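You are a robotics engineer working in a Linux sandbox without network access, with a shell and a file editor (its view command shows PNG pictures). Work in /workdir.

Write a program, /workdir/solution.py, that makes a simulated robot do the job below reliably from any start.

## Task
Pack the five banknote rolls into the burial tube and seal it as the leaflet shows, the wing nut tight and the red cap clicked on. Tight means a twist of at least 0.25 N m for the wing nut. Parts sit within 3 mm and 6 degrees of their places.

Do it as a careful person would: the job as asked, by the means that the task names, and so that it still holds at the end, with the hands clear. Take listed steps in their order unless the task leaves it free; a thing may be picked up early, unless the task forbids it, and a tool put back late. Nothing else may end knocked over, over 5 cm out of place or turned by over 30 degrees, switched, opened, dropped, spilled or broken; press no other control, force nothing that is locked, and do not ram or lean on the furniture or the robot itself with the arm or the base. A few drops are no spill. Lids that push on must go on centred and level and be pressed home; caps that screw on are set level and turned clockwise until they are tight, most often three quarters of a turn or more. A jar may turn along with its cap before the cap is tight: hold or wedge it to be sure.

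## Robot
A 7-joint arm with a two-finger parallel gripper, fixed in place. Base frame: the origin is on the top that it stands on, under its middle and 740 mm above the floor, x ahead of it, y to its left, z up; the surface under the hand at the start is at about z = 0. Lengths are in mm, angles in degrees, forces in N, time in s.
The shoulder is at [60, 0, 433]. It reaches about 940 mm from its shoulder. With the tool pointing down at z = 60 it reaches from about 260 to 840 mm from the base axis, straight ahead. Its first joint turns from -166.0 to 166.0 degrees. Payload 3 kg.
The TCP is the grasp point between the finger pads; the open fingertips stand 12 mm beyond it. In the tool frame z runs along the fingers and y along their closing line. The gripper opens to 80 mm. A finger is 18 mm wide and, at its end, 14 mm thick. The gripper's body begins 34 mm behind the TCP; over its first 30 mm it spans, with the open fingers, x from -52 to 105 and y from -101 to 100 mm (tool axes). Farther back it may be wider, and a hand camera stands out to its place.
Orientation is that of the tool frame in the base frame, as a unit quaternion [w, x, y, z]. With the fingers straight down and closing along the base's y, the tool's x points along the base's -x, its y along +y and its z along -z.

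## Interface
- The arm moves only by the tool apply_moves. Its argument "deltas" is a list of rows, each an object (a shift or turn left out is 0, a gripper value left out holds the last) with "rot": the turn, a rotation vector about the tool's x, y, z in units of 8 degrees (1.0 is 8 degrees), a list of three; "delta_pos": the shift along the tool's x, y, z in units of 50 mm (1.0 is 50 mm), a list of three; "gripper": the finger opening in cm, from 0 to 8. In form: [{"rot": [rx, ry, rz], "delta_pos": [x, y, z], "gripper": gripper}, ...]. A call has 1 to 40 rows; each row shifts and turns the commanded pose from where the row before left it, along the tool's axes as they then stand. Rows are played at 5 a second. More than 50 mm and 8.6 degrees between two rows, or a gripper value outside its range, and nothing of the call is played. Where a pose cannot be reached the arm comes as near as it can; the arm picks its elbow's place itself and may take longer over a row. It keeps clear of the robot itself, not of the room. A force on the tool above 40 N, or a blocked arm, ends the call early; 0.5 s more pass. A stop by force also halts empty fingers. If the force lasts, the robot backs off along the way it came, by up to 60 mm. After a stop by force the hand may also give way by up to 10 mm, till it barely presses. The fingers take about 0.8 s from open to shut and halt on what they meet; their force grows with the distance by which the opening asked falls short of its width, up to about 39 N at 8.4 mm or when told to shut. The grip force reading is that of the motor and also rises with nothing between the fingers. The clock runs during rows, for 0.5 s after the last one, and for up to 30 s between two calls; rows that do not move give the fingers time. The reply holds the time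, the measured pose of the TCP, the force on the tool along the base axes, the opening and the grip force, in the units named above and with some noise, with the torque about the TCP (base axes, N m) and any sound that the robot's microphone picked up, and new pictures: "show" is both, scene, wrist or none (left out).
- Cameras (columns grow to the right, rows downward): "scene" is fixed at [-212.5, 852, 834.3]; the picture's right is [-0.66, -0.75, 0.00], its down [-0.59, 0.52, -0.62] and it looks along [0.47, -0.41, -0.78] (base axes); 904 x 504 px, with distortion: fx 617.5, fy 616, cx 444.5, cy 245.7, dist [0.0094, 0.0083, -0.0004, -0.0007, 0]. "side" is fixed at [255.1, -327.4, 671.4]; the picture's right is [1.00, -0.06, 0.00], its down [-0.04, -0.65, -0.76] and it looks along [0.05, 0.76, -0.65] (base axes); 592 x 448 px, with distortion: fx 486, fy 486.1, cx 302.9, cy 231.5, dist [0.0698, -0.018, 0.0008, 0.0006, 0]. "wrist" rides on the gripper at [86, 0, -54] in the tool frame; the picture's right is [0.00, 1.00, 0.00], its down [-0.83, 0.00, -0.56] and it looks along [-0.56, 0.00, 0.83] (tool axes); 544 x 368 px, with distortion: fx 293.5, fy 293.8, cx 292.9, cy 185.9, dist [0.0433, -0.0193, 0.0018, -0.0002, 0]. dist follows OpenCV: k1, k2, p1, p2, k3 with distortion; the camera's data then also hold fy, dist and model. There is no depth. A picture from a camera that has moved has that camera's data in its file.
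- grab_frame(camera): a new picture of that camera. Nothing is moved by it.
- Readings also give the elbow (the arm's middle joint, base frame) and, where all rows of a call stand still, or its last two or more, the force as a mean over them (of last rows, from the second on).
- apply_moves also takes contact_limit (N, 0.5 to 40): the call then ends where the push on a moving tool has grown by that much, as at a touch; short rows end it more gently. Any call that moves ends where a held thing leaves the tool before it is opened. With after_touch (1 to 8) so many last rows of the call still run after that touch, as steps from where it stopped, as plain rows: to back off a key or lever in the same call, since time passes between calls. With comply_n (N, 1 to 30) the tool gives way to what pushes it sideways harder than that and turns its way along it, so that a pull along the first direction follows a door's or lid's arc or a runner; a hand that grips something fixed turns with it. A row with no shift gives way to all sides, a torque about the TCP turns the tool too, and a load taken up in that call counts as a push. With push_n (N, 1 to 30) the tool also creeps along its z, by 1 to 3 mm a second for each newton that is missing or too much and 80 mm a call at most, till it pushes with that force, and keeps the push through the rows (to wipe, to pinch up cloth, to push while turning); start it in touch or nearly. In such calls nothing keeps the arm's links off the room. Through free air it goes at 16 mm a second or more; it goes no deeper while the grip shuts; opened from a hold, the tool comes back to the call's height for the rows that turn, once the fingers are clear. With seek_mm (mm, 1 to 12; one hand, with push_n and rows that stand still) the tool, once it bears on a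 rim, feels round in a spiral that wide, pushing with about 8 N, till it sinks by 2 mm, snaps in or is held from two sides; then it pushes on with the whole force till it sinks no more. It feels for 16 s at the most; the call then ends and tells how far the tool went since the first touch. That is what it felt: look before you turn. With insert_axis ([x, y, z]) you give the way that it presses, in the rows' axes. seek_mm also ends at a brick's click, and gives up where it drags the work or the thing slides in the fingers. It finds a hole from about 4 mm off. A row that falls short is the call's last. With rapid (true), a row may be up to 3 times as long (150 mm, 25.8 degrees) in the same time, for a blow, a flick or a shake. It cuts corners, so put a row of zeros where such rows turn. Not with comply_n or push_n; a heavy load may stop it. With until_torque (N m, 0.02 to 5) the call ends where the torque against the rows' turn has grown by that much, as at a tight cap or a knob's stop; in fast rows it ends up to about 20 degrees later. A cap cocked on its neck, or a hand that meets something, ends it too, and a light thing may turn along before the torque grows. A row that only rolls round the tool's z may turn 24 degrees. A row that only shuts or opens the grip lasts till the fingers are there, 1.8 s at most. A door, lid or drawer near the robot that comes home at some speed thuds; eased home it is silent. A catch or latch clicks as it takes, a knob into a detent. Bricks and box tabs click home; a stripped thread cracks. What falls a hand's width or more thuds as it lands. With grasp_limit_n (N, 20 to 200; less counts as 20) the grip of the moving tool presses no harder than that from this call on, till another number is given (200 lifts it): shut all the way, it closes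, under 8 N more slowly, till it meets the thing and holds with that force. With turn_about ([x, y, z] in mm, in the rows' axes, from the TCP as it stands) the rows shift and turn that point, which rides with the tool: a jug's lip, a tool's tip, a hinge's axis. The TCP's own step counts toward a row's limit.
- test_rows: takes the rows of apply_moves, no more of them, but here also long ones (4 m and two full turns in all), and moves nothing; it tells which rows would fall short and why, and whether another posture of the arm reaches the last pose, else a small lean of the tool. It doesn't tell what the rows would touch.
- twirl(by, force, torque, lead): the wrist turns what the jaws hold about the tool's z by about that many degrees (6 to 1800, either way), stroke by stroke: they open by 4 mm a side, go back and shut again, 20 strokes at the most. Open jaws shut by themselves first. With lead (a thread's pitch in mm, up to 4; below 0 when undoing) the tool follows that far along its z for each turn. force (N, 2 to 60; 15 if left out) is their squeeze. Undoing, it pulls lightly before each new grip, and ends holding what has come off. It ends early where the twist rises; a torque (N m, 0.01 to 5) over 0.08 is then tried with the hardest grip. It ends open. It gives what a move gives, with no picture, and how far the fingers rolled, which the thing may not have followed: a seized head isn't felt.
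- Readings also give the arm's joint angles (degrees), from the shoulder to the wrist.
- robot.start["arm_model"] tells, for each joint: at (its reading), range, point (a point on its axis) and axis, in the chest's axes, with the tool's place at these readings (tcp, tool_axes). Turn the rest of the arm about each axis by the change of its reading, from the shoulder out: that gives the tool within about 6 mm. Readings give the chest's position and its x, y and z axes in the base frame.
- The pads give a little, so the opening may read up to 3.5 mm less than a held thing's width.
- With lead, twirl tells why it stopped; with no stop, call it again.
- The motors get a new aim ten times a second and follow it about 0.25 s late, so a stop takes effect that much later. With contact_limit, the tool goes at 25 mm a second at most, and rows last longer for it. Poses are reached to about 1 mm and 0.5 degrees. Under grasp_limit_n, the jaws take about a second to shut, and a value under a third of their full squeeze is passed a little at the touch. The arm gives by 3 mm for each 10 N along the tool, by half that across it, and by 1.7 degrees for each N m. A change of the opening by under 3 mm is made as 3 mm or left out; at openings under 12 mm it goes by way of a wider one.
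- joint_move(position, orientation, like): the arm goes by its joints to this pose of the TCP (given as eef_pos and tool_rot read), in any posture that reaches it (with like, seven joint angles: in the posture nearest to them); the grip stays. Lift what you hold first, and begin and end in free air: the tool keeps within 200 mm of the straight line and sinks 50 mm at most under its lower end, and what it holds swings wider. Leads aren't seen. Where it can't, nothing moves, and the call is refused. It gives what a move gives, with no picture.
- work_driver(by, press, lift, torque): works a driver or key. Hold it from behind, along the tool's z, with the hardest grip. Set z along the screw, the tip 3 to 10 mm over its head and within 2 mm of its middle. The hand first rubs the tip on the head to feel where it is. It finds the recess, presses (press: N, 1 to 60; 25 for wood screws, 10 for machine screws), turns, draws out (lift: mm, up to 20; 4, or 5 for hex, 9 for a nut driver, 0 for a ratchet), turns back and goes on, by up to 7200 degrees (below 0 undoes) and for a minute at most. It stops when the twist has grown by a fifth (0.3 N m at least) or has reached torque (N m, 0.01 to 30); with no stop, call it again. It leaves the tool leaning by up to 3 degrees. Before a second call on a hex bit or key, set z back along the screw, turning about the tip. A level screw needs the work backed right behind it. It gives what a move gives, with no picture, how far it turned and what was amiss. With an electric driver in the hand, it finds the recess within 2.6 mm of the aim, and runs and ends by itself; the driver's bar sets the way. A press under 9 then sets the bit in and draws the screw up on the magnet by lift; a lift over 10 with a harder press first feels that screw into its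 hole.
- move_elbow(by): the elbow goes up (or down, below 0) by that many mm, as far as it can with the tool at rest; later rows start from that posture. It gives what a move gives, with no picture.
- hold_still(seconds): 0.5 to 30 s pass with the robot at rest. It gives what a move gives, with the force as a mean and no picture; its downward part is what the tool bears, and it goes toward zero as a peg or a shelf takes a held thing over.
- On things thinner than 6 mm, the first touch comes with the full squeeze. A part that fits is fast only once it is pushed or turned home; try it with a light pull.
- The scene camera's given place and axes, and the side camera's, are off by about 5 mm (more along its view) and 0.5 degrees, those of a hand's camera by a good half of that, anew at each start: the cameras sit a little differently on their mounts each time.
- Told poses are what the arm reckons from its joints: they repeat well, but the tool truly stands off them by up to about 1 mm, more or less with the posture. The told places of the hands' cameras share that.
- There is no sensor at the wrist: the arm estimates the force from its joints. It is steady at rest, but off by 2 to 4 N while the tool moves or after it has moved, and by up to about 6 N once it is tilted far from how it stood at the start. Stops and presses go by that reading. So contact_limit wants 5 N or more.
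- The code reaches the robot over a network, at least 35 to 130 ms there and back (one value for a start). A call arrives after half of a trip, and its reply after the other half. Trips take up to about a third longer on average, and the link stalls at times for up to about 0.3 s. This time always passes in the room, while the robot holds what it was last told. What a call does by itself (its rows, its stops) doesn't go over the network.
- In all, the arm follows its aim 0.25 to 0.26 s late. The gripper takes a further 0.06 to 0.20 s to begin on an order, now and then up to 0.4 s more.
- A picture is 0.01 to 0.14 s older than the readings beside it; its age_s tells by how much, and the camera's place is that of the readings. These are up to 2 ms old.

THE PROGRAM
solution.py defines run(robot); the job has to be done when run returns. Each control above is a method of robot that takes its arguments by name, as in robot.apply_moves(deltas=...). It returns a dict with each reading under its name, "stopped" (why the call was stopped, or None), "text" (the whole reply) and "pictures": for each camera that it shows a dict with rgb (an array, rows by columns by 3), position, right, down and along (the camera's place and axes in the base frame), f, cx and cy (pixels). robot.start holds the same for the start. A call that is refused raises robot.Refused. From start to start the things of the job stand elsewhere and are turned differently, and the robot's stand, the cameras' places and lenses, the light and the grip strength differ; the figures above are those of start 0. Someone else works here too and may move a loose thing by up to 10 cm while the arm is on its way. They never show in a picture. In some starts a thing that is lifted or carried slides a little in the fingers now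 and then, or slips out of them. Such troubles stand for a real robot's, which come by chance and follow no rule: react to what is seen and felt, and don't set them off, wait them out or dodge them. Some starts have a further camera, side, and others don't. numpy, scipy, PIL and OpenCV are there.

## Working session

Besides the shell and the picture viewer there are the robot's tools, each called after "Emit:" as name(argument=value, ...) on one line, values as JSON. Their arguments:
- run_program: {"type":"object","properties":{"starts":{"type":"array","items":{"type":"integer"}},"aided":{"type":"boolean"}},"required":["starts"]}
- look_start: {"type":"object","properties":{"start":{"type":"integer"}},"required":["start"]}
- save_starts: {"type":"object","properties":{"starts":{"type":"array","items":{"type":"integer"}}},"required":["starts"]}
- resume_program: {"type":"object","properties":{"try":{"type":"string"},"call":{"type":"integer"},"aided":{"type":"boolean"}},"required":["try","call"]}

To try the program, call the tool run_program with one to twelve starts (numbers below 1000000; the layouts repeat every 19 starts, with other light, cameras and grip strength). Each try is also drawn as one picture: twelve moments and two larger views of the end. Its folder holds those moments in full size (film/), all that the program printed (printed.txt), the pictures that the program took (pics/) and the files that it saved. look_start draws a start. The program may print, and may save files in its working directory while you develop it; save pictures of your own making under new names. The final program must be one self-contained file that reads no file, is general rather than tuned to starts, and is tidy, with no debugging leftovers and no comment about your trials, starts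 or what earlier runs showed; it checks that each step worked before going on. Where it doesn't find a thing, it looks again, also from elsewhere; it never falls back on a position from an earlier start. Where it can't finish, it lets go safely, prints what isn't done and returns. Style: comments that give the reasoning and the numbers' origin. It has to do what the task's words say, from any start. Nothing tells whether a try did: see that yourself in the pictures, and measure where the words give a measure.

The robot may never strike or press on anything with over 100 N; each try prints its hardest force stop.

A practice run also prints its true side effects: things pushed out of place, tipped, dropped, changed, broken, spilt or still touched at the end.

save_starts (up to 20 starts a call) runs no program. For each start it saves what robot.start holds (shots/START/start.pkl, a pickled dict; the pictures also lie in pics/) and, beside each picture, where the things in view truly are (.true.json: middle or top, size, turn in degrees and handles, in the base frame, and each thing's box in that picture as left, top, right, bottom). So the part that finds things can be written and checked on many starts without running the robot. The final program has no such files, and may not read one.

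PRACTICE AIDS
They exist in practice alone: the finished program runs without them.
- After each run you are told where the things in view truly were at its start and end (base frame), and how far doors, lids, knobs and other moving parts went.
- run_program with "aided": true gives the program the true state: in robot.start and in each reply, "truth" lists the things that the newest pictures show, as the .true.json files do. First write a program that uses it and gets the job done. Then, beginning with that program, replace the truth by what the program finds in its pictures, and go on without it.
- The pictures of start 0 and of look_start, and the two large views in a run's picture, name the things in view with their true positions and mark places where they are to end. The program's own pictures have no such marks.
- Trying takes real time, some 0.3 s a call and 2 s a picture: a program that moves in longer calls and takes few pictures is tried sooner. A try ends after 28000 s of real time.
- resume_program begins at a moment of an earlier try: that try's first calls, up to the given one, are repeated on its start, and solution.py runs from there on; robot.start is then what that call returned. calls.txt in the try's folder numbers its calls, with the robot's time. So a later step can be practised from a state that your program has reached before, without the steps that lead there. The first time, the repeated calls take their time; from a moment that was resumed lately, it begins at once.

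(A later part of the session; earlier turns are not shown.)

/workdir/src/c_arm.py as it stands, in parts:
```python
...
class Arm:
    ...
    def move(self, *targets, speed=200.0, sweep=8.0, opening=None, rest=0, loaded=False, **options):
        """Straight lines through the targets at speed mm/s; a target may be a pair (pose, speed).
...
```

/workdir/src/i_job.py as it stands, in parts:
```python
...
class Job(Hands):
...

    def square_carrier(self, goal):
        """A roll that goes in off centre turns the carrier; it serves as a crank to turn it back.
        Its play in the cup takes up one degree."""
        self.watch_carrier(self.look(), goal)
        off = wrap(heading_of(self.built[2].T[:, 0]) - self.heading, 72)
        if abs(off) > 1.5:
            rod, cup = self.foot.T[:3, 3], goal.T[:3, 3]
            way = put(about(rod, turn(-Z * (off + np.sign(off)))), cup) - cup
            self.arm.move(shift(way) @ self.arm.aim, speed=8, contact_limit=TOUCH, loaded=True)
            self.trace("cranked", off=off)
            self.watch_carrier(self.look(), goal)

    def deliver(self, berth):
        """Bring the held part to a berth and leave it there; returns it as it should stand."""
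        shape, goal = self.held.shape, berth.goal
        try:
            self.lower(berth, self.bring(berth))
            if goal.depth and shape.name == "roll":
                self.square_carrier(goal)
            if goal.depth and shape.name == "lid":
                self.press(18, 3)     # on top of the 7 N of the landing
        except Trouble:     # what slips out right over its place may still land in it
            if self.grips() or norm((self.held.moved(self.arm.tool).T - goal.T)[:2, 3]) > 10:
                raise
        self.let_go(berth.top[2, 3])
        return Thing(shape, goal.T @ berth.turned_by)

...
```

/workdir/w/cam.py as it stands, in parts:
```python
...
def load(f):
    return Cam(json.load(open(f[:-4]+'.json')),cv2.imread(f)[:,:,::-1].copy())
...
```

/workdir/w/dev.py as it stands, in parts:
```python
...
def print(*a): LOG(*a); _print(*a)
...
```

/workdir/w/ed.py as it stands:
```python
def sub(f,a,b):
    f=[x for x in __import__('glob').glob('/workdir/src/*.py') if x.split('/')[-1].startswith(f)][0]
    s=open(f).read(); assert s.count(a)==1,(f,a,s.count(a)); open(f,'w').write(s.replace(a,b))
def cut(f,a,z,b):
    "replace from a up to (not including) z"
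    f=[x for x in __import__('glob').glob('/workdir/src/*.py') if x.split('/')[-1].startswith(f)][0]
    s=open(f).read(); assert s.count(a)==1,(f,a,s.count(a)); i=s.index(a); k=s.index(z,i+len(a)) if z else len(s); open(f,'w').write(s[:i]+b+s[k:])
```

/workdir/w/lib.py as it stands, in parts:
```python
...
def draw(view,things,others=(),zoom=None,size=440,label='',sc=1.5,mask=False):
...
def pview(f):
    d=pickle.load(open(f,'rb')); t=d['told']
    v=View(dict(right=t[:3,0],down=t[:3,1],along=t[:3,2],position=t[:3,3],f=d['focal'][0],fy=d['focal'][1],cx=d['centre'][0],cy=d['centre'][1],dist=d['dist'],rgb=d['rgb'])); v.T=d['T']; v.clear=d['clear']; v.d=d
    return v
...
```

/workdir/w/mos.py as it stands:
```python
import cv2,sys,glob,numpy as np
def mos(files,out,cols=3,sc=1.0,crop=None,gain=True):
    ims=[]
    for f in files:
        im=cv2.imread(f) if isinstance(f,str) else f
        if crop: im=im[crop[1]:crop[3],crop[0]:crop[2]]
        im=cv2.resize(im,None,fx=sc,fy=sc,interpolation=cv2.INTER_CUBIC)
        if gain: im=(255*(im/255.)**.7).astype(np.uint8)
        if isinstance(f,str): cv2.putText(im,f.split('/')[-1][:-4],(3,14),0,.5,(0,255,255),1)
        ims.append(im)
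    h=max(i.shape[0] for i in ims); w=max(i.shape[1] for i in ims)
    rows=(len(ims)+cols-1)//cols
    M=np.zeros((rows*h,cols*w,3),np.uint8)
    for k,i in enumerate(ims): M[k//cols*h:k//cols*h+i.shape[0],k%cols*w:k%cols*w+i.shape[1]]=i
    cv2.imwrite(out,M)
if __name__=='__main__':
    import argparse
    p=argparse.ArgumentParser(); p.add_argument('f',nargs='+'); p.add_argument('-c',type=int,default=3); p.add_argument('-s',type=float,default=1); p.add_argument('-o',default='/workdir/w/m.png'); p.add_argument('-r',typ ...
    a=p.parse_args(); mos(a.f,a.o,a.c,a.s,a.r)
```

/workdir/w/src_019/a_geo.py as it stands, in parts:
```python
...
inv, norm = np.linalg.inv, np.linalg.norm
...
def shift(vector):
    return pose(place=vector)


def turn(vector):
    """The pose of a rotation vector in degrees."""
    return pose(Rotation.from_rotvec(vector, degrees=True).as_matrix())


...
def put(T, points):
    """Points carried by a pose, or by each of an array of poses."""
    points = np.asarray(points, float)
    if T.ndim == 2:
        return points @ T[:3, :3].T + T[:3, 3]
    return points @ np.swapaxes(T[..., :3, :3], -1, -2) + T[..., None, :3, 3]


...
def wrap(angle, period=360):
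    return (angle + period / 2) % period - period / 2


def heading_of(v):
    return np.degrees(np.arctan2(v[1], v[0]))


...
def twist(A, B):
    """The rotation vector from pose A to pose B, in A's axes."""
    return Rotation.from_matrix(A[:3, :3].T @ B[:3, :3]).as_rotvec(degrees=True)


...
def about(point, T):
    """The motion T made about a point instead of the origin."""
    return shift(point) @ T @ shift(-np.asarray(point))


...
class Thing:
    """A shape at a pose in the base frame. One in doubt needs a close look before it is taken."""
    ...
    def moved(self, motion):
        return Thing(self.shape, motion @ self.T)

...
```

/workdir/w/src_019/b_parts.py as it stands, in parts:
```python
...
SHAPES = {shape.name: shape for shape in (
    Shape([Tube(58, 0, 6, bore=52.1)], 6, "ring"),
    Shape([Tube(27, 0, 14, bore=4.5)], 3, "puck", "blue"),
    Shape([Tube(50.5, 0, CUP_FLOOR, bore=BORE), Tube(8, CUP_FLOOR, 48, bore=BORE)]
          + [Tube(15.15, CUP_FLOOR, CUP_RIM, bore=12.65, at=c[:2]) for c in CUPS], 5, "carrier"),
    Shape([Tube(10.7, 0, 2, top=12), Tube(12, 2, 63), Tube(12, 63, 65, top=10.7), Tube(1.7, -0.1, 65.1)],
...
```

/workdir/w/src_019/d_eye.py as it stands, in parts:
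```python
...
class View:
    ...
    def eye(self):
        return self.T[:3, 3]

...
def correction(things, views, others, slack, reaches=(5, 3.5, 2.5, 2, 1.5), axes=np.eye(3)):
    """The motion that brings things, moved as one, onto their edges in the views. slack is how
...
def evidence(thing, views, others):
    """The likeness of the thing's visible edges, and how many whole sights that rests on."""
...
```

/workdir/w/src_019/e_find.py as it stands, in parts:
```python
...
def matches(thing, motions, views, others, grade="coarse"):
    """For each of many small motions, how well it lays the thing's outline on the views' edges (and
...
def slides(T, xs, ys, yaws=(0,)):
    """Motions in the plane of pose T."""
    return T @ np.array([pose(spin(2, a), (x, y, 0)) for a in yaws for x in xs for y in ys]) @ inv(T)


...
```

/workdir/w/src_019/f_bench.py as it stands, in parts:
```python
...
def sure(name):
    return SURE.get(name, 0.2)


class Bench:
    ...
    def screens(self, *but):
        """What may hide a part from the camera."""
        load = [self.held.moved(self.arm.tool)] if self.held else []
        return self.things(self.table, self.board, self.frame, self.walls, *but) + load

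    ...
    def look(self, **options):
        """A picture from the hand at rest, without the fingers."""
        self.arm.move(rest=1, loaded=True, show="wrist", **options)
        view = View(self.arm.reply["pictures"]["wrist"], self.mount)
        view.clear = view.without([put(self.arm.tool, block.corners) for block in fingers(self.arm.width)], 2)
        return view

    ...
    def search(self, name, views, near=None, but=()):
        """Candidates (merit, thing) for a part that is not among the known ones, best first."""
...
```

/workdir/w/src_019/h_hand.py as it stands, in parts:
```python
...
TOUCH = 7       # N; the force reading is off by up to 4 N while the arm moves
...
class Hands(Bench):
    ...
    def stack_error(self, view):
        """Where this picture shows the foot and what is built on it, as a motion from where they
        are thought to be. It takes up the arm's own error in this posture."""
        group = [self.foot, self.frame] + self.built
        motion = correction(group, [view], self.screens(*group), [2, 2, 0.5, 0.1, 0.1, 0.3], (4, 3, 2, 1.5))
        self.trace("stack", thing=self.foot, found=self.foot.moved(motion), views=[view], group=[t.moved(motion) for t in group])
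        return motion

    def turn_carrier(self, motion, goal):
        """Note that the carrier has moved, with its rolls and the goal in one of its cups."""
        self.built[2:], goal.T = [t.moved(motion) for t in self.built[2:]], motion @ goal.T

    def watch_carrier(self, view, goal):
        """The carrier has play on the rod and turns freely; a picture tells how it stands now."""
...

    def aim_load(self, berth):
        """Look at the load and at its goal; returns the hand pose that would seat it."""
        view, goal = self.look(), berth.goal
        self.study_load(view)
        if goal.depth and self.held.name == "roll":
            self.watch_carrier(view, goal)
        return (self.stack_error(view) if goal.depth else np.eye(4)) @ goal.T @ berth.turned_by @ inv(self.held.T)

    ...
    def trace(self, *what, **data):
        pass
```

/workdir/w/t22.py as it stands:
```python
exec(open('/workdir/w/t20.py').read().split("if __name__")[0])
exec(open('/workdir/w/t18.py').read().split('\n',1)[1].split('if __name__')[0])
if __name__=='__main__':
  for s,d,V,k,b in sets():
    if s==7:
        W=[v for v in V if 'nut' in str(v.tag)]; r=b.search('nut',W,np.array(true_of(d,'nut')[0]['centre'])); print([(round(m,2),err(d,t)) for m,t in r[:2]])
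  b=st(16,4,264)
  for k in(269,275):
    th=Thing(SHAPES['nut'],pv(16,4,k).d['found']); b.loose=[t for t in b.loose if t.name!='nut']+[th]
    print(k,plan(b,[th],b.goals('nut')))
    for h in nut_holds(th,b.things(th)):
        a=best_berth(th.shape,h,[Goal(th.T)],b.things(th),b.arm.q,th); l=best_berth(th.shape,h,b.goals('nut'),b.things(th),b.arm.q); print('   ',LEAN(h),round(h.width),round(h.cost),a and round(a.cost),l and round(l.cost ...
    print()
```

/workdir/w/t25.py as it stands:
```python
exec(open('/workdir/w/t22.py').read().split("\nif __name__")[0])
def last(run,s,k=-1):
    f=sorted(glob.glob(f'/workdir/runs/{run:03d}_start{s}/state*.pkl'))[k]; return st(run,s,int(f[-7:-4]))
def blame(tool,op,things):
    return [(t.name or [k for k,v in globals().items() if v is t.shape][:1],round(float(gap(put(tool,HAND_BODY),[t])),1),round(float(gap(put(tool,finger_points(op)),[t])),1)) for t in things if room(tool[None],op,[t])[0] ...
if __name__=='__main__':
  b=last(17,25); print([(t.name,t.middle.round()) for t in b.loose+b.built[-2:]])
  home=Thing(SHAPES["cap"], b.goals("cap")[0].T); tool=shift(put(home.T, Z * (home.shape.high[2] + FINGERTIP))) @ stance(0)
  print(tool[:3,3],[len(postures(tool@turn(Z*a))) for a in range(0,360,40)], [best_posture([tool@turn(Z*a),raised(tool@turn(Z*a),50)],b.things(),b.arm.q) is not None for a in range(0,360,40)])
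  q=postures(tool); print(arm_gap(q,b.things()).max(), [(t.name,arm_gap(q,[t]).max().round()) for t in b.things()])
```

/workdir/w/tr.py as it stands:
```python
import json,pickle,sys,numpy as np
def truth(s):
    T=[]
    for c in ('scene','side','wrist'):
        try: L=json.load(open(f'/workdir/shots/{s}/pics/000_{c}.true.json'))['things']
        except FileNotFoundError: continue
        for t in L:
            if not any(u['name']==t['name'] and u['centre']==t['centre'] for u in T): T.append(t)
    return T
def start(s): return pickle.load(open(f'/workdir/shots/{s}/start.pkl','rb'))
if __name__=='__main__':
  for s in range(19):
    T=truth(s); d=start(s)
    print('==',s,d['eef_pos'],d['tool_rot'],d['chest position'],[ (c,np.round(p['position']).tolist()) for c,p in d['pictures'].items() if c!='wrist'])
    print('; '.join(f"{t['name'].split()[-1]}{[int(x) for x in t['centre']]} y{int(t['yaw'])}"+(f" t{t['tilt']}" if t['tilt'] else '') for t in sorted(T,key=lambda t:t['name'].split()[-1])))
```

```bash
cd /workdir && cat w/lib.py | head -60; grep -h "cups carrier" runs/01[89]_start*/log.txt | awk '{print}' | sed 's/.*r\[\([^]]*\)\].*like=\([0-9.]*\).*/\1 \2/' | awk '{ if ($3>1.5||$3<-1.5) print}' | wc -l;  grep -H "cups carrier" runs/01[89]_start*/log.txt | python3 -c "
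import sys,re
for l in sys.stdin:
    r=float(re.search(r'r\[([^]]*)\]',l).group(1).split()[2])
    if abs(r)>1.5: print(l[5:].strip()[:150])
"; grep -h "cups carrier" runs/01[89]_start*/log.txt | wc -l
```

```text
import glob,sys,os,json,pickle,time
sys.path.insert(0,'/workdir/w')
for _f in sorted(glob.glob('/workdir/src/[a-y]_*.py')): exec(compile(open(_f).read(),_f,'exec'))
np.set_printoptions(precision=2,suppress=True,linewidth=200)
from mos import mos
def pic(f):
    d=json.load(open(f[:-4]+'.json')); d['rgb']=cv2.imread(f)[:,:,::-1].copy(); return d
def rundir(n): return glob.glob(f'/workdir/runs/{n:03d}_*')[0]
def wpic(run,n,cam='wrist'): return pic(f'{rundir(run)}/pics/{n:03d}_{cam}.png')
def draw(view,things,others=(),zoom=None,size=440,label='',sc=1.5,mask=False):
    im=(255*(view.rgb[:,:,::-1]/255.)**.75).astype(np.uint8)
    if mask: im[view.clear==0]//=2
    uvs=[view.pixels(view.outline(t,[o for o in list(others)+list(things) if o is not t])[0]) for t in things]
    if zoom is not None:
        u=view.pixels(put(zoom.T,zoom.shape.skin)).clip(0,view.size); m=(u.min(0)+u.max(0))/2; s=size/2/((u.max(0)-u.min(0)).max()/2+10); W=(size,size); o=size/2-s*m
    else: s=sc; o=np.zeros(2); W=tuple((view.size*s).astype(int))
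    im=cv2.warpAffine(im,np.array([[s,0,o[0]],[0,s,o[1]]]),W,flags=cv2.INTER_CUBIC)
    for k,uv in enumerate(uvs):
        for u in uv*s+o: cv2.circle(im,(int(u[0]*16),int(u[1]*16)),12,[(0,0,255),(0,255,255),(255,0,255),(255,255,0)][k%4],-1,cv2.LINE_AA,4)
    cv2.putText(im,label,(3,14),0,.5,(0,255,255),1); return im
def load_log(run,s):
    d=pickle.load(open(f'/workdir/runs/{run:03d}_start{s}/log.pkl','rb'))
    for e in d['log']:
        v=View(e['pic']); v.tag=e['tag']
        v.clear=v.without([put(e['tool'],block.corners) for block in fingers(e['width'])],2)
        e['view']=v
    return d
import tr
NM={'ring':'ring','puck':'puck','carrier':'carrier','roll':'roll','pipe':'pipe','lid':'lid','washer':'washer','nut':'nut','cap':'cap'}
def true_of(d,name): return [t for t in d['truth'] if t['name'].split()[-1]==name]
def err(d,th):
    T=true_of(d,th.shape.name)
    if not T: return '?'
    t=min(T,key=lambda t:norm(t['centre']-th.middle)); return f"d{(th.middle-t['centre']).round(1)} tilt {tilt_of(th.T):.0f}/{t['tilt']} yaw {heading_of(th.T[:,0]):.0f},{heading_of(th.T[:,2]):.0f}/{t['yaw']:.0f}"
def setup(run,s):
    d=load_log(run,s); V=[e['view'] for e in d['log']]; n=sum(v.tag=='survey' for v in V); k=n+sum(v.tag=='foot' for v in V)
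    B=rough_board(V[:n]); r=np.arange(-21,22,3)
    B1=best_motion(Thing(BOARD,B),slides(B,r,r,np.arange(-3,3.1,.75)),V[:n],[])[1].T
    m,P,miss=calibrate(V[:k],B1,[STAND])
    for v in V: v.T=v.told@m
    return d,V,k,P
def pview(f):
    d=pickle.load(open(f,'rb')); t=d['told']
    v=View(dict(right=t[:3,0],down=t[:3,1],along=t[:3,2],position=t[:3,3],f=d['focal'][0],fy=d['focal'][1],cx=d['centre'][0],cy=d['centre'][1],dist=d['dist'],rgb=d['rgb'])); v.T=d['T']; v.clear=d['clear']; v.d=d
    return v
def mkview(d):
    t=d['told']; v=View(dict(right=t[:3,0],down=t[:3,1],along=t[:3,2],position=t[:3,3],f=d['focal'][0],fy=d['focal'][1],cx=d['centre'][0],cy=d['centre'][1],dist=d['dist'],rgb=d['rgb'])); v.T=d['T']; v.clear=d['clear']; v.d=d; v.tag=d.get('tag'); return v
def sets():
    for s,T,V,k,P in pickle.load(open('/workdir/w/sets.pkl','rb')):
        class R: start=tr.start(s)
        b=Bench(R); b.lay_out(P); yield s,dict(truth=T),[mkview(v) for v in V],k,b
34
018_start38/log.txt:#149 315s cups carrier d[ 0.   0.3 -0. ] r[ 0.   0.  -3.7] E[ 1.  -0.2 -0.2] t0/0 like=0.22 sights=0.51
018_start38/log.txt:#152 321s cups carrier d[-0.  -0.3 -0. ] r[-0.   0.   1.6] E[ 0.9  0.9 -0.3] t0/0 like=0.17 sights=0.61
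018_start41/log.txt:#105 234s cups carrier d[0.1 0.1 0. ] r[ 0.  -0.  -2.6] E[ 0.3 -0.5  0.1] t0/0 like=0.51 sights=0.65
018_start41/log.txt:#206 435s cups carrier d[-0.7 -0.1 -0. ] r[ 0.   0.  -2.3] E[-0.  -0.1  0.7] t0/0 like=0.23 sights=0.8
018_start42/log.txt:#119 293s cups carrier d[ 1.  -0.1  0. ] r[ 0.  -0.  -4.5] E[ 0.1 -0.3 -0.9] t0/2 like=0.3 sights=0.67
018_start42/log.txt:#121 295s cups carrier d[ 0.4  0.  -0. ] r[-0.   0.   4.6] E[-0.4 -0.5 -1.3] t0/1 like=0.4 sights=0.66
018_start42/log.txt:#141 345s cups carrier d[-0.8 -0.1  0. ] r[  0.  -0. -10.] E[0.6 0.4 0. ] t0/0 like=0.21 sights=0.66
018_start42/log.txt:#143 348s cups carrier d[-0.6 -0.  -0. ] r[0.  0.  8.3] E[-0.2  0.1  0.2] t0/0 like=0.22 sights=0.64
018_start42/log.txt:#221 510s cups carrier d[-0.1 -0.1 -0. ] r[-0.   0.   2.8] E[-0.1  0.5  0.3] t0/0 like=0.19 sights=0.9
018_start44/log.txt:#81 169s cups carrier d[-0.9 -0.1  0. ] r[-0.  -0.  13.5] E[ 0.2 -0.8  0.1] t0/0 like=0.45 sights=0.7
018_start44/log.txt:#88 180s cups carrier d[-0.   0.3 -0. ] r[  0.    0.  -13.3] E[ 0.7 -0.1 -0.6] t0/0 like=0.47 sights=0.63
018_start44/log.txt:#106 224s cups carrier d[-0.1  0.3 -0. ] r[-0.   0.  -2.4] E[-0.6  0.7 -0.5] t0/0 like=0.38 sights=0.69
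018_start44/log.txt:#125 267s cups carrier d[-0.  0.  0.] r[ 0. -0.  2.] E[-0.1  0.7  0.6] t0/0 like=0.27 sights=0.79
018_start44/log.txt:#143 307s cups carrier d[-0.   0.1  0. ] r[ 0.  -0.  -1.7] E[ 0.  -0.1  0.4] t0/0 like=0.27 sights=0.78
018_start44/log.txt:#160 340s cups carrier d[0.2 0.1 0. ] r[ 0.  -0.   1.7] E[-0.  -0.2  0.8] t0/0 like=0.2 sights=0.91
018_start49/log.txt:#85 177s cups carrier d[ 0.8 -0.5  0. ] r[-0. -0.  2.] E[-0.2 -0.3 -0.2] t0/1 like=0.34 sights=0.58
019_start58/log.txt:#91 204s cups carrier d[-0.3 -0.1  0. ] r[-0.1 -0.  10.6] E[-0.2 -0.  -0.3] t0/0 like=0.46 sights=0.59
019_start58/log.txt:#223 492s cups carrier d[ 0.1  0.5 -0. ] r[ 0. -0. -6.] E[-1.3 -0.   0.7] t0/0 like=0.2 sights=0.8
019_start58/log.txt:#273 599s cups carrier d[0.8 0.2 0. ] r[-0.   0.   3.8] E[0.3 0.4 0.6] t0/0 like=0.22 sights=0.8
019_start58/log.txt:#285 646s cups carrier d[0.  0.1 0. ] r[-0.  -0.   3.6] E[0.2 0.2 0.3] t0/0 like=0.26 sights=0.76
019_start60/log.txt:#125 272s cups carrier d[0.1 0.3 0. ] r[-0. -0.  3.] E[-0.9  0.8 -1.3] t0/2 like=0.26 sights=0.7
019_start60/log.txt:#127 274s cups carrier d[ 0.2 -0.1 -0. ] r[-0.   0.  -3.9] E[-0.3  1.  -0.7] t0/1 like=0.28 sights=0.68
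019_start60/log.txt:#210 433s cups carrier d[-0.1  0.1  0. ] r[-0.  -0.   1.6] E[-0.4 -0.4  0.8] t0/0 like=0.3 sights=0.78
019_start64/log.txt:#191 391s cups carrier d[-0.  -0.2  0. ] r[-0.  -0.   2.9] E[0.6 0.  0.4] t0/0 like=0.23 sights=0.79
019_start65/log.txt:#190 445s cups carrier d[ 0.1  0.2 -0. ] r[ 0.   0.  -3.9] E[-0.2 -0.2  0. ] t0/0 like=0.19 sights=0.65
019_start65/log.txt:#192 447s cups carrier d[ 0.  -0.4 -0. ] r[-0.   0.   5.3] E[-0.1 -0.7 -0.3] t0/0 like=0.21 sights=0.66
019_start66/log.txt:#141 290s cups carrier d[-0. -0.  0.] r[ 0.  -0.  -1.7] E[0.9 0.  0.1] t0/0 like=0.27 sights=0.77
019_start67/log.txt:#197 402s cups carrier d[ 0.  -0.1  0. ] r[ 0.  -0.  -2.2] E[ 0.3 -1.2 -0.1] t0/0 like=0.18 sights=0.75
019_start69/log.txt:#229 490s cups carrier d[ 0. -0.  0.] r[ 0.  -0.  -1.8] E[-0.1  0.   0.3] t0/0 like=0.18 sights=0.89
019_start71/log.txt:#86 174s cups carrier d[ 0.4 -0.4  0. ] r[-0.  -0.   2.3] E[-0.5 -0.1 -0.5] t0/0 like=0.41 sights=0.61
019_start72/log.txt:#106 246s cups carrier d[-0.3  0.1  0. ] r[-0.  -0.  -1.6] E[-1.1  0.4  0.8] t0/1 like=0.34 sights=0.76
019_start74/log.txt:#153 338s cups carrier d[ 0.1 -0.1 -0. ] r[ 0.   0.  -2.1] E[ 0.1  0.7 -0.5] t0/0 like=0.4 sights=0.69
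019_start74/log.txt:#155 340s cups carrier d[-0.7 -0.1  0. ] r[-0.  -0.   1.9] E[ 0.7  0.5 -0.2] t0/0 like=0.31 sights=0.67
019_start75/log.txt:#227 465s cups carrier d[-0.1 -0.   0. ] r[-0.  -0.   4.6] E[ 0.5 -0.5 -0. ] t0/0 like=0.18 sights=0.91
327
```

```bash
cd /workdir && export OMP_NUM_THREADS=1 OPENBLAS_NUM_THREADS=1 && cat > w/t43.py <<'E'
exec(open('/workdir/w/t25.py').read().split("if __name__=='__main__':\n  b=last")[0])
def cases():
  for D in sorted(glob.glob('/workdir/runs/01[89]_start*')):
    run,s=int(D.split('/')[-1][:3]),int(D.split('start')[1]); S=sorted(int(f[-7:-4]) for f in glob.glob(D+'/state*.pkl'))
    H=sorted(glob.glob(D+'/p*_inhand.pkl'))
    for f in sorted(glob.glob(D+'/p*_cups.pkl')):
        n=int(f.split('/')[-1][1:4]); b=st(run,s,max(k for k in S if k<n)); v=pview(f)
        h=pickle.load(open([x for x in H if int(x.split('/')[-1][1:4])<=n][-1],'rb'))
        b.held=Thing(SHAPES['roll'],inv(h['tool'])@h['found']); b.arm.tool=v.d['tool']
        m=v.d['thing']@inv(b.built[2].T); group=[t.moved(m) for t in b.built[2:]]
        yield run,s,n,b,v,group
def new(b,v,group):
    others=b.screens(*b.built[2:]); A=np.arange(-20,21); motions=slides(group[0].T,[0],[0],A)
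    merit=sum(matches(t,motions,[v],others+[o for o in group if o is not t])*(1 if t is group[0] else W) for t in group)
    m=motions[merit.argmax()]
    g=[t.moved(m) for t in group]
    m=correction(g,[v],others,[0.5,0.5,0,0,0,2],(3,2,1.5))@m
    return m,evidence(group[0].moved(m),[v],others+[t.moved(m) for t in group[1:]]),A[merit.argmax()]
if __name__=='__main__':
  W=float(sys.argv[1]); O=[];N=[]
  for run,s,n,b,v,group in cases():
    old=twist(v.d['thing'],v.d['found'])[2]; m,(l,sg),c=new(b,v,group); y=twist(np.eye(4),m)[2]; O.append(old);N.append(y)
    if abs(old)>1.5 or abs(y)>1.5 or l<0.25: print(run,s,n,len(group)-1,'old %.1f new %.1f (coarse %d) like %.2f sights %.2f'%(old,y,c,l,sg))
  print(np.median(np.abs(O)),np.median(np.abs(N)))
E
python3 w/t43.py 0.3
```

```text
18 38 149 3 old -3.7 new 0.3 (coarse 0) like 0.26 sights 0.37
18 38 152 3 old 1.6 new 5.1 (coarse 5) like 0.20 sights 0.44
18 38 154 3 old 1.5 new 2.6 (coarse 3) like 0.31 sights 0.45
18 41 105 0 old -2.6 new -2.6 (coarse -3) like 0.53 sights 0.66
18 41 206 4 old -2.3 new -0.2 (coarse 1) like 0.38 sights 0.58
18 41 208 4 old -0.8 new 6.1 (coarse 6) like 0.35 sights 0.58
18 42 119 0 old -4.5 new -4.5 (coarse -6) like 0.40 sights 0.67
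18 42 121 0 old 4.6 new 4.6 (coarse 5) like 0.44 sights 0.67
18 42 141 1 old -10.0 new -9.6 (coarse -10) like 0.33 sights 0.60
18 42 143 1 old 8.3 new 8.6 (coarse 8) like 0.34 sights 0.57
18 42 221 4 old 2.8 new -0.0 (coarse 0) like 0.30 sights 0.58
18 43 210 4 old -0.6 new -0.6 (coarse -1) like 0.24 sights 0.43
18 44 81 0 old 13.5 new 13.5 (coarse 13) like 0.56 sights 0.71
18 44 86 0 old 1.5 new 1.5 (coarse 1) like 0.56 sights 0.66
18 44 88 0 old -13.3 new -13.3 (coarse -13) like 0.52 sights 0.63
18 44 106 1 old -2.4 new -2.5 (coarse -3) like 0.45 sights 0.58
18 44 125 2 old 2.0 new -0.1 (coarse 0) like 0.38 sights 0.58
18 44 143 3 old -1.7 new -0.1 (coarse 0) like 0.40 sights 0.52
18 44 145 3 old 1.5 new 3.0 (coarse 3) like 0.39 sights 0.53
18 44 158 4 old 0.6 new 1.7 (coarse 2) like 0.39 sights 0.62
18 44 160 4 old 1.7 new 0.1 (coarse 0) like 0.30 sights 0.57
18 49 85 0 old 2.0 new 2.0 (coarse 3) like 0.47 sights 0.58
19 58 91 0 old 10.6 new 10.6 (coarse 10) like 0.50 sights 0.59
19 58 223 3 old -6.0 new -9.7 (coarse -10) like 0.30 sights 0.69
19 58 225 3 old 0.1 new 0.1 (coarse 0) like 0.24 sights 0.68
19 58 273 4 old 3.8 new 3.8 (coarse 5) like 0.34 sights 0.60
19 58 285 4 old 3.6 new 3.6 (coarse 4) like 0.36 sights 0.57
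19 60 125 1 old 3.0 new 0.0 (coarse 0) like 0.25 sights 0.60
19 60 127 1 old -3.9 new -4.5 (coarse -5) like 0.34 sights 0.61
19 60 210 4 old 1.6 new 1.5 (coarse 2) like 0.35 sights 0.60
19 64 191 4 old 2.9 new 0.2 (coarse 0) like 0.36 sights 0.60
19 65 190 4 old -3.9 new 0.0 (coarse 0) like 0.29 sights 0.39
19 65 192 4 old 5.3 new 7.0 (coarse 7) like 0.30 sights 0.39
19 66 141 3 old -1.7 new -0.1 (coarse 0) like 0.38 sights 0.49
19 67 197 4 old -2.2 new -0.1 (coarse 0) like 0.37 sights 0.48
19 69 229 4 old -1.8 new -0.0 (coarse 0) like 0.31 sights 0.56
19 71 86 0 old 2.3 new 2.3 (coarse 2) like 0.49 sights 0.60
19 71 106 1 old -1.4 new -1.6 (coarse -2) like 0.46 sights 0.55
19 72 106 1 old -1.6 new -1.6 (coarse -2) like 0.35 sights 0.77
19 74 153 1 old -2.1 new -2.1 (coarse -2) like 0.46 sights 0.59
19 74 155 1 old 1.9 new 1.9 (coarse 1) like 0.45 sights 0.58
19 75 227 4 old 4.6 new -0.3 (coarse 0) like 0.35 sights 0.58
0.14983492746545432 0.13285028319690317
```

```bash
cd /workdir && export OMP_NUM_THREADS=1 OPENBLAS_NUM_THREADS=1 && cat > w/t44.py <<'E'
exec(open('/workdir/w/t43.py').read().split("if __name__=='__main__':\n  W")[0])
W=.3; ims=[]
for run,s,n,b,v,group in cases():
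    if (s,n) in ((58,218),(58,223),(58,225),(58,273),(58,285),(41,208),(65,192),(38,152)):
        others=b.screens(*b.built[2:]); A=np.arange(-20,21); motions=slides(group[0].T,[0],[0],A)
        print(s,n,round(wrap(heading_of(group[0].T[:,0])-b.heading,72),1))
        for t in group: mm=matches(t,motions,[v],others+[o for o in group if o is not t]); print('    ',t.name,A[mm.argmax()],mm[::2].round(2))
        m=new(b,v,group)[0]; ims.append(draw(v,[t.moved(m) for t in group],others,zoom=group[0],size=420,label=f'{s} {n}'))
mos(ims,'w/m.png',4,gain=False)
E
python3 w/t44.py
```

```text
38 152 -4.8
     carrier 1 [0.03 0.03 0.03 0.04 0.06 0.06 0.07 0.1  0.12 0.16 0.17 0.17 0.17 0.15 0.11 0.09 0.07 0.05 0.05 0.02 0.02]
     roll 6 [0.28 0.27 0.28 0.29 0.32 0.37 0.43 0.43 0.44 0.45 0.47 0.53 0.63 0.69 0.58 0.31 0.24 0.2  0.16 0.15 0.14]
     roll 4 [0.37 0.42 0.45 0.46 0.49 0.52 0.6  0.71 0.94 1.02 1.1  1.18 1.27 1.18 0.94 0.76 0.62 0.61 0.57 0.56 0.53]
     roll 5 [0.36 0.4  0.43 0.47 0.48 0.5  0.51 0.54 0.55 0.64 0.79 0.98 1.11 1.11 1.03 0.88 0.68 0.53 0.48 0.46 0.42]
41 208 -2.8
     carrier 6 [0.12 0.12 0.13 0.13 0.13 0.14 0.14 0.14 0.16 0.18 0.18 0.18 0.2  0.21 0.21 0.2  0.18 0.17 0.15 0.13 0.12]
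     roll 6 [0.11 0.11 0.11 0.11 0.11 0.11 0.11 0.1  0.02 0.02 0.05 0.11 0.12 0.12 0.12 0.11 0.11 0.1  0.11 0.11 0.11]
     roll -20 [0. 0. 0. 0. 0. 0. 0. 0. 0. 0. 0. 0. 0. 0. 0. 0. 0. 0. 0. 0. 0.]
     roll 7 [0.42 0.43 0.42 0.4  0.4  0.4  0.4  0.4  0.4  0.43 0.45 0.48 0.49 0.51 0.5  0.5  0.48 0.44 0.41 0.36 0.34]
     roll 6 [0.25 0.26 0.27 0.27 0.28 0.28 0.28 0.28 0.28 0.28 0.28 0.28 0.28 0.29 0.29 0.28 0.27 0.26 0.25 0.24 0.24]
58 218 0.1
     carrier 0 [0.15 0.16 0.18 0.18 0.19 0.21 0.22 0.25 0.27 0.29 0.33 0.3  0.25 0.22 0.19 0.18 0.17 0.16 0.15 0.15 0.15]
     roll -20 [0. 0. 0. 0. 0. 0. 0. 0. 0. 0. 0. 0. 0. 0. 0. 0. 0. 0. 0. 0. 0.]
     roll 2 [0.28 0.28 0.28 0.28 0.28 0.28 0.28 0.28 0.28 0.31 0.33 0.33 0.33 0.32 0.31 0.3  0.29 0.28 0.28 0.27 0.27]
     roll 0 [0.49 0.5  0.49 0.49 0.49 0.51 0.54 0.63 0.74 0.8  0.83 0.78 0.67 0.53 0.43 0.42 0.4  0.39 0.38 0.39 0.4 ]
58 223 0.3
     carrier -6 [0.18 0.18 0.18 0.2  0.2  0.22 0.22 0.23 0.2  0.18 0.15 0.16 0.17 0.17 0.17 0.17 0.17 0.17 0.15 0.13 0.13]
     roll -20 [0. 0. 0. 0. 0. 0. 0. 0. 0. 0. 0. 0. 0. 0. 0. 0. 0. 0. 0. 0. 0.]
     roll -12 [ 0.12  0.12  0.12  0.13  0.13  0.13  0.12  0.11  0.06  0.05  0.   -0.   -0.   -0.   -0.   -0.   -0.   -0.   -0.   -0.   -0.  ]
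     roll -10 [0.43 0.49 0.64 0.7  0.76 0.79 0.75 0.66 0.49 0.43 0.41 0.41 0.4  0.4  0.4  0.38 0.36 0.36 0.35 0.34 0.34]
58 225 -5.8
     carrier 8 [0.14 0.15 0.18 0.17 0.16 0.17 0.19 0.19 0.18 0.2  0.22 0.21 0.19 0.22 0.24 0.22 0.19 0.17 0.17 0.16 0.15]
     roll 15 [-0.   -0.   -0.   -0.    0.    0.    0.    0.    0.    0.01  0.01  0.01  0.    0.    0.    0.01  0.03  0.03  0.03  0.03  0.03]
     roll -1 [ 0.12  0.13  0.13  0.13  0.12  0.12  0.12  0.12  0.13  0.13  0.13  0.13  0.12  0.11  0.07  0.06  0.03  0.01 -0.   -0.   -0.  ]
     roll 0 [0.3  0.3  0.31 0.32 0.35 0.38 0.41 0.5  0.67 0.74 0.79 0.76 0.65 0.5  0.43 0.4  0.38 0.38 0.39 0.38 0.38]
58 273 -5.7
     carrier 5 [0.08 0.09 0.09 0.1  0.11 0.12 0.11 0.11 0.12 0.13 0.15 0.18 0.2  0.2  0.17 0.15 0.12 0.09 0.07 0.04 0.03]
     roll -20 [0.08 0.08 0.08 0.08 0.08 0.08 0.07 0.07 0.07 0.07 0.07 0.07 0.07 0.07 0.07 0.07 0.07 0.07 0.07 0.07 0.07]
     roll 1 [0.44 0.48 0.5  0.53 0.54 0.54 0.54 0.57 0.6  0.64 0.67 0.67 0.64 0.59 0.54 0.5  0.5  0.5  0.5  0.52 0.56]
     roll 0 [0.69 0.72 0.75 0.77 0.79 0.81 0.82 0.82 0.83 0.83 0.84 0.83 0.83 0.82 0.82 0.81 0.8  0.8  0.8  0.79 0.78]
     roll 5 [0.86 0.88 0.88 0.89 0.88 0.88 0.87 0.87 0.88 0.88 0.9  0.91 0.91 0.91 0.89 0.86 0.83 0.79 0.74 0.66 0.65]
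58 285 -1.8
     carrier 3 [0.07 0.07 0.08 0.08 0.08 0.09 0.12 0.13 0.16 0.18 0.2  0.21 0.22 0.19 0.18 0.17 0.15 0.13 0.11 0.1  0.1 ]
     roll 0 [0.08 0.08 0.08 0.09 0.08 0.08 0.09 0.09 0.09 0.09 0.09 0.09 0.09 0.09 0.08 0.08 0.08 0.08 0.08 0.08 0.08]
     roll -20 [0. 0. 0. 0. 0. 0. 0. 0. 0. 0. 0. 0. 0. 0. 0. 0. 0. 0. 0. 0. 0.]
     roll 10 [0.42 0.43 0.44 0.44 0.45 0.46 0.48 0.5  0.53 0.56 0.59 0.61 0.63 0.65 0.65 0.66 0.65 0.65 0.65 0.64 0.63]
     roll 6 [0.12 0.12 0.13 0.13 0.13 0.13 0.13 0.13 0.13 0.13 0.14 0.14 0.14 0.14 0.14 0.14 0.14 0.13 0.13 0.13 0.13]
65 192 -3.7
     carrier 5 [0.   0.01 0.02 0.03 0.03 0.04 0.05 0.06 0.09 0.11 0.13 0.15 0.16 0.16 0.14 0.13 0.12 0.11 0.09 0.07 0.06]
     roll 7 [0.41 0.43 0.45 0.47 0.48 0.5  0.5  0.51 0.51 0.57 0.64 0.78 1.   1.15 1.15 1.   0.79 0.73 0.67 0.62 0.6 ]
     roll 7 [0.44 0.45 0.46 0.46 0.47 0.49 0.51 0.51 0.53 0.56 0.59 0.62 0.68 0.76 0.75 0.63 0.46 0.32 0.28 0.24 0.22]
     roll 8 [0.45 0.49 0.5  0.52 0.54 0.56 0.61 0.64 0.65 0.67 0.74 0.87 0.98 1.13 1.27 1.18 1.04 0.96 0.92 0.84 0.69]
     roll 4 [0.37 0.38 0.39 0.41 0.46 0.6  0.68 0.75 0.88 0.92 0.99 1.1  1.19 1.09 0.91 0.84 0.7  0.59 0.56 0.52 0.5 ]
```

View /workdir/w/m.png

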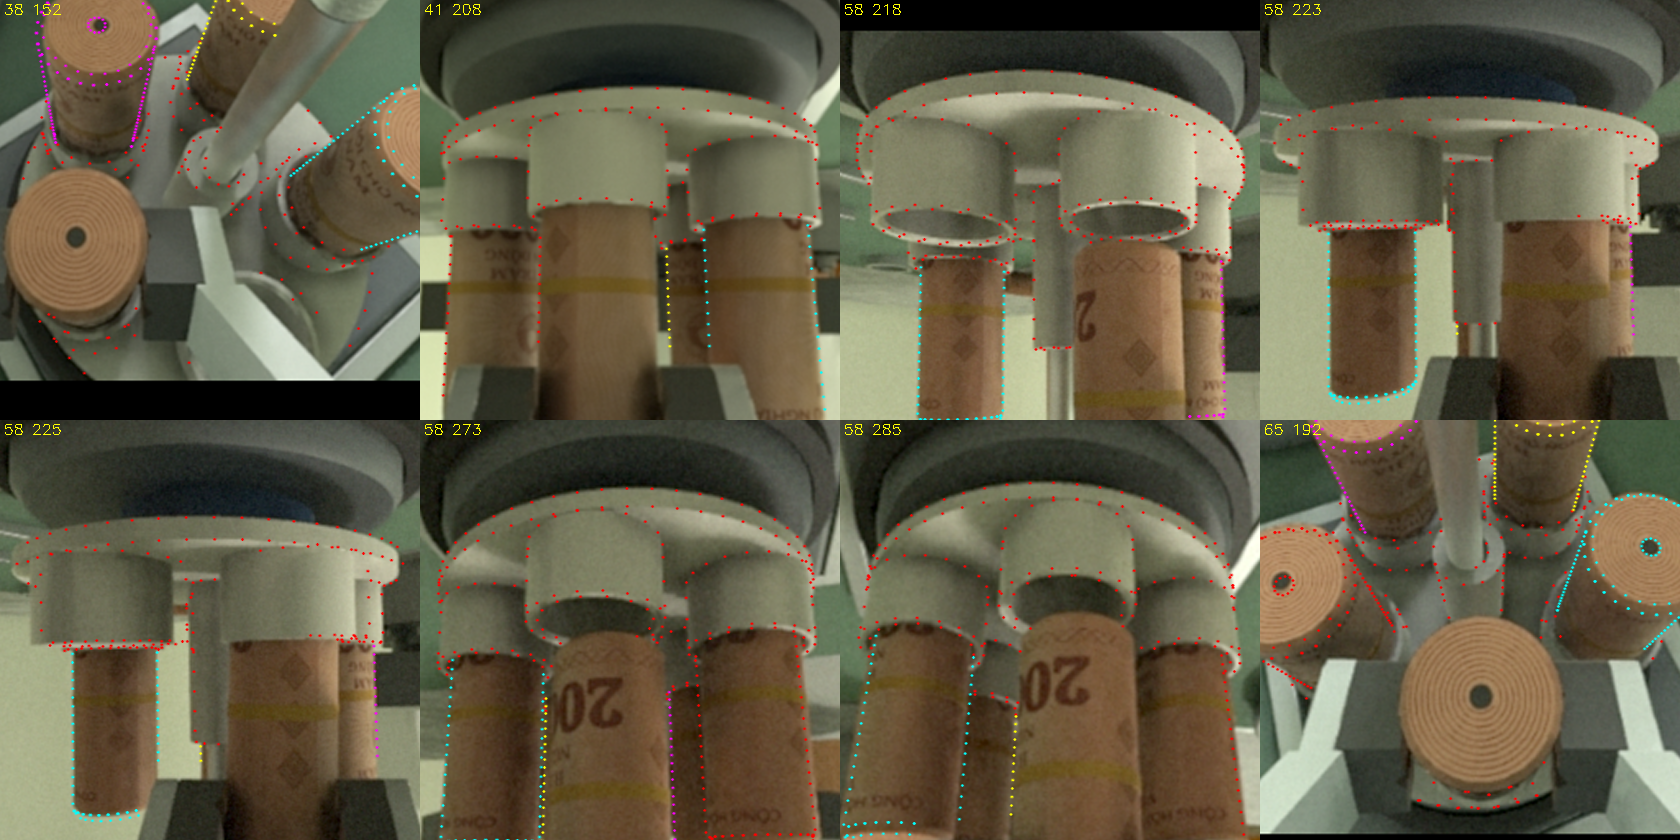

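```bash
cd /workdir && export OMP_NUM_THREADS=1 OPENBLAS_NUM_THREADS=1 && python3 - <<'E'
exec(open('w/ed.py').read())
cut('h','    def turn_carrier(self, motion, goal):','    def aim_load(self, berth):','''    def watch_carrier(self, view):
        """The carrier has play on the rod and turns freely. Note how a picture shows it and its
        rolls now; returns that motion."""
        error, others = self.stack_error(view), self.screens(*self.built[2:])
        group = [t.moved(error) for t in self.built[2:]]
        turns = slides(group[0].T, [0], [0], range(-20, 21))
        merit = sum(matches(t, turns, [view], others + [o for o in group if o is not t]) * (0.3 if t.name == "roll" else 1)
                    for t in group)     # a roll has play in its cup, so it counts for less
        motion = turns[merit.argmax()]
        group = [t.moved(motion) for t in group]
        likeness, sights = evidence(group[0], [view], others + group[1:])
        if sights < 0.25 or likeness < 0.5 * sure("carrier"):
            return np.eye(4)    # with the camera's side of the hand down, it is out of view from high up
        motion = inv(error) @ correction(group, [view], others, [0.5, 0.5, 0, 0, 0, 2], (3, 2, 1.5)) @ motion @ error
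        self.trace("cups", thing=self.built[2].moved(error), found=self.built[2].moved(error @ motion), views=[view], group=[t.moved(error @ motion) for t in self.built[2:]], like=likeness, sights=sights, off=wrap(heading_of((motion @ self.built[2].T)[:, 0]) - self.heading, 72))
        self.built[2:] = [t.moved(motion) for t in self.built[2:]]
        return motion

''')
sub('h','''            self.watch_carrier(view, goal)
''','''            goal.T = self.watch_carrier(view) @ goal.T
''')
cut('i','    def square_carrier(self, goal):','    def deliver(self, berth):','''    def carrier_turn(self):
        """By how much the carrier is turned from the leaflet's way, one cup toward the leaflet."""
        return wrap(heading_of(self.built[2].T[:, 0]) - self.heading, 72)

    def crank(self, goal):
        """A roll that goes in off centre turns the carrier; still held, it serves as a crank to
        turn it back. Its play in the cup takes up one degree."""
        goal.T = self.watch_carrier(self.look()) @ goal.T
        off = self.carrier_turn()
        if abs(off) > 1.5:
            rod, cup = self.foot.T[:3, 3], goal.T[:3, 3]
            way = put(about(rod, turn(-Z * (off + np.sign(off)))), cup) - cup
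            self.arm.move(shift(way) @ self.arm.aim, speed=8, contact_limit=TOUCH, loaded=True)
            self.trace("cranked", off=off)
            goal.T = self.watch_carrier(self.look()) @ goal.T

''')
sub('i','self.square_carrier(goal)','self.crank(goal)')
E
grep -n "def take" -A32 src/h_hand.py | head -5; grep -n "carrier" runs/019_start75/printed.txt | head; ls runs/019_start75 | head -20
```

```text
35:    def take(self, thing, hold, berth):
36-        """Go over the thing, look again from two heights, grip it and lift it."""
37-        arm, opening, self.hold = self.arm, hold.width + hold.spare, hold
38-        self.travel(berth.q)
39-        views = [self.look(opening=80)]
1:Trouble with the carrier: the hand did not arrive (stopped in row 7: the held thing left the tool; the commanded pose is now the measured one).
calls.txt
film
film.png
log.txt
p018_relocated.pkl
p020_relocated.pkl
p026_inhand.pkl
p026_stack.pkl
p028_inhand.pkl
p028_stack.pkl
p033_placed.pkl
p033_stack.pkl
p035_relocated.pkl
p037_relocated.pkl
p044_inhand.pkl
p044_stack.pkl
p046_inhand.pkl
p046_stack.pkl
p051_placed.pkl
p051_stack.pkl
```

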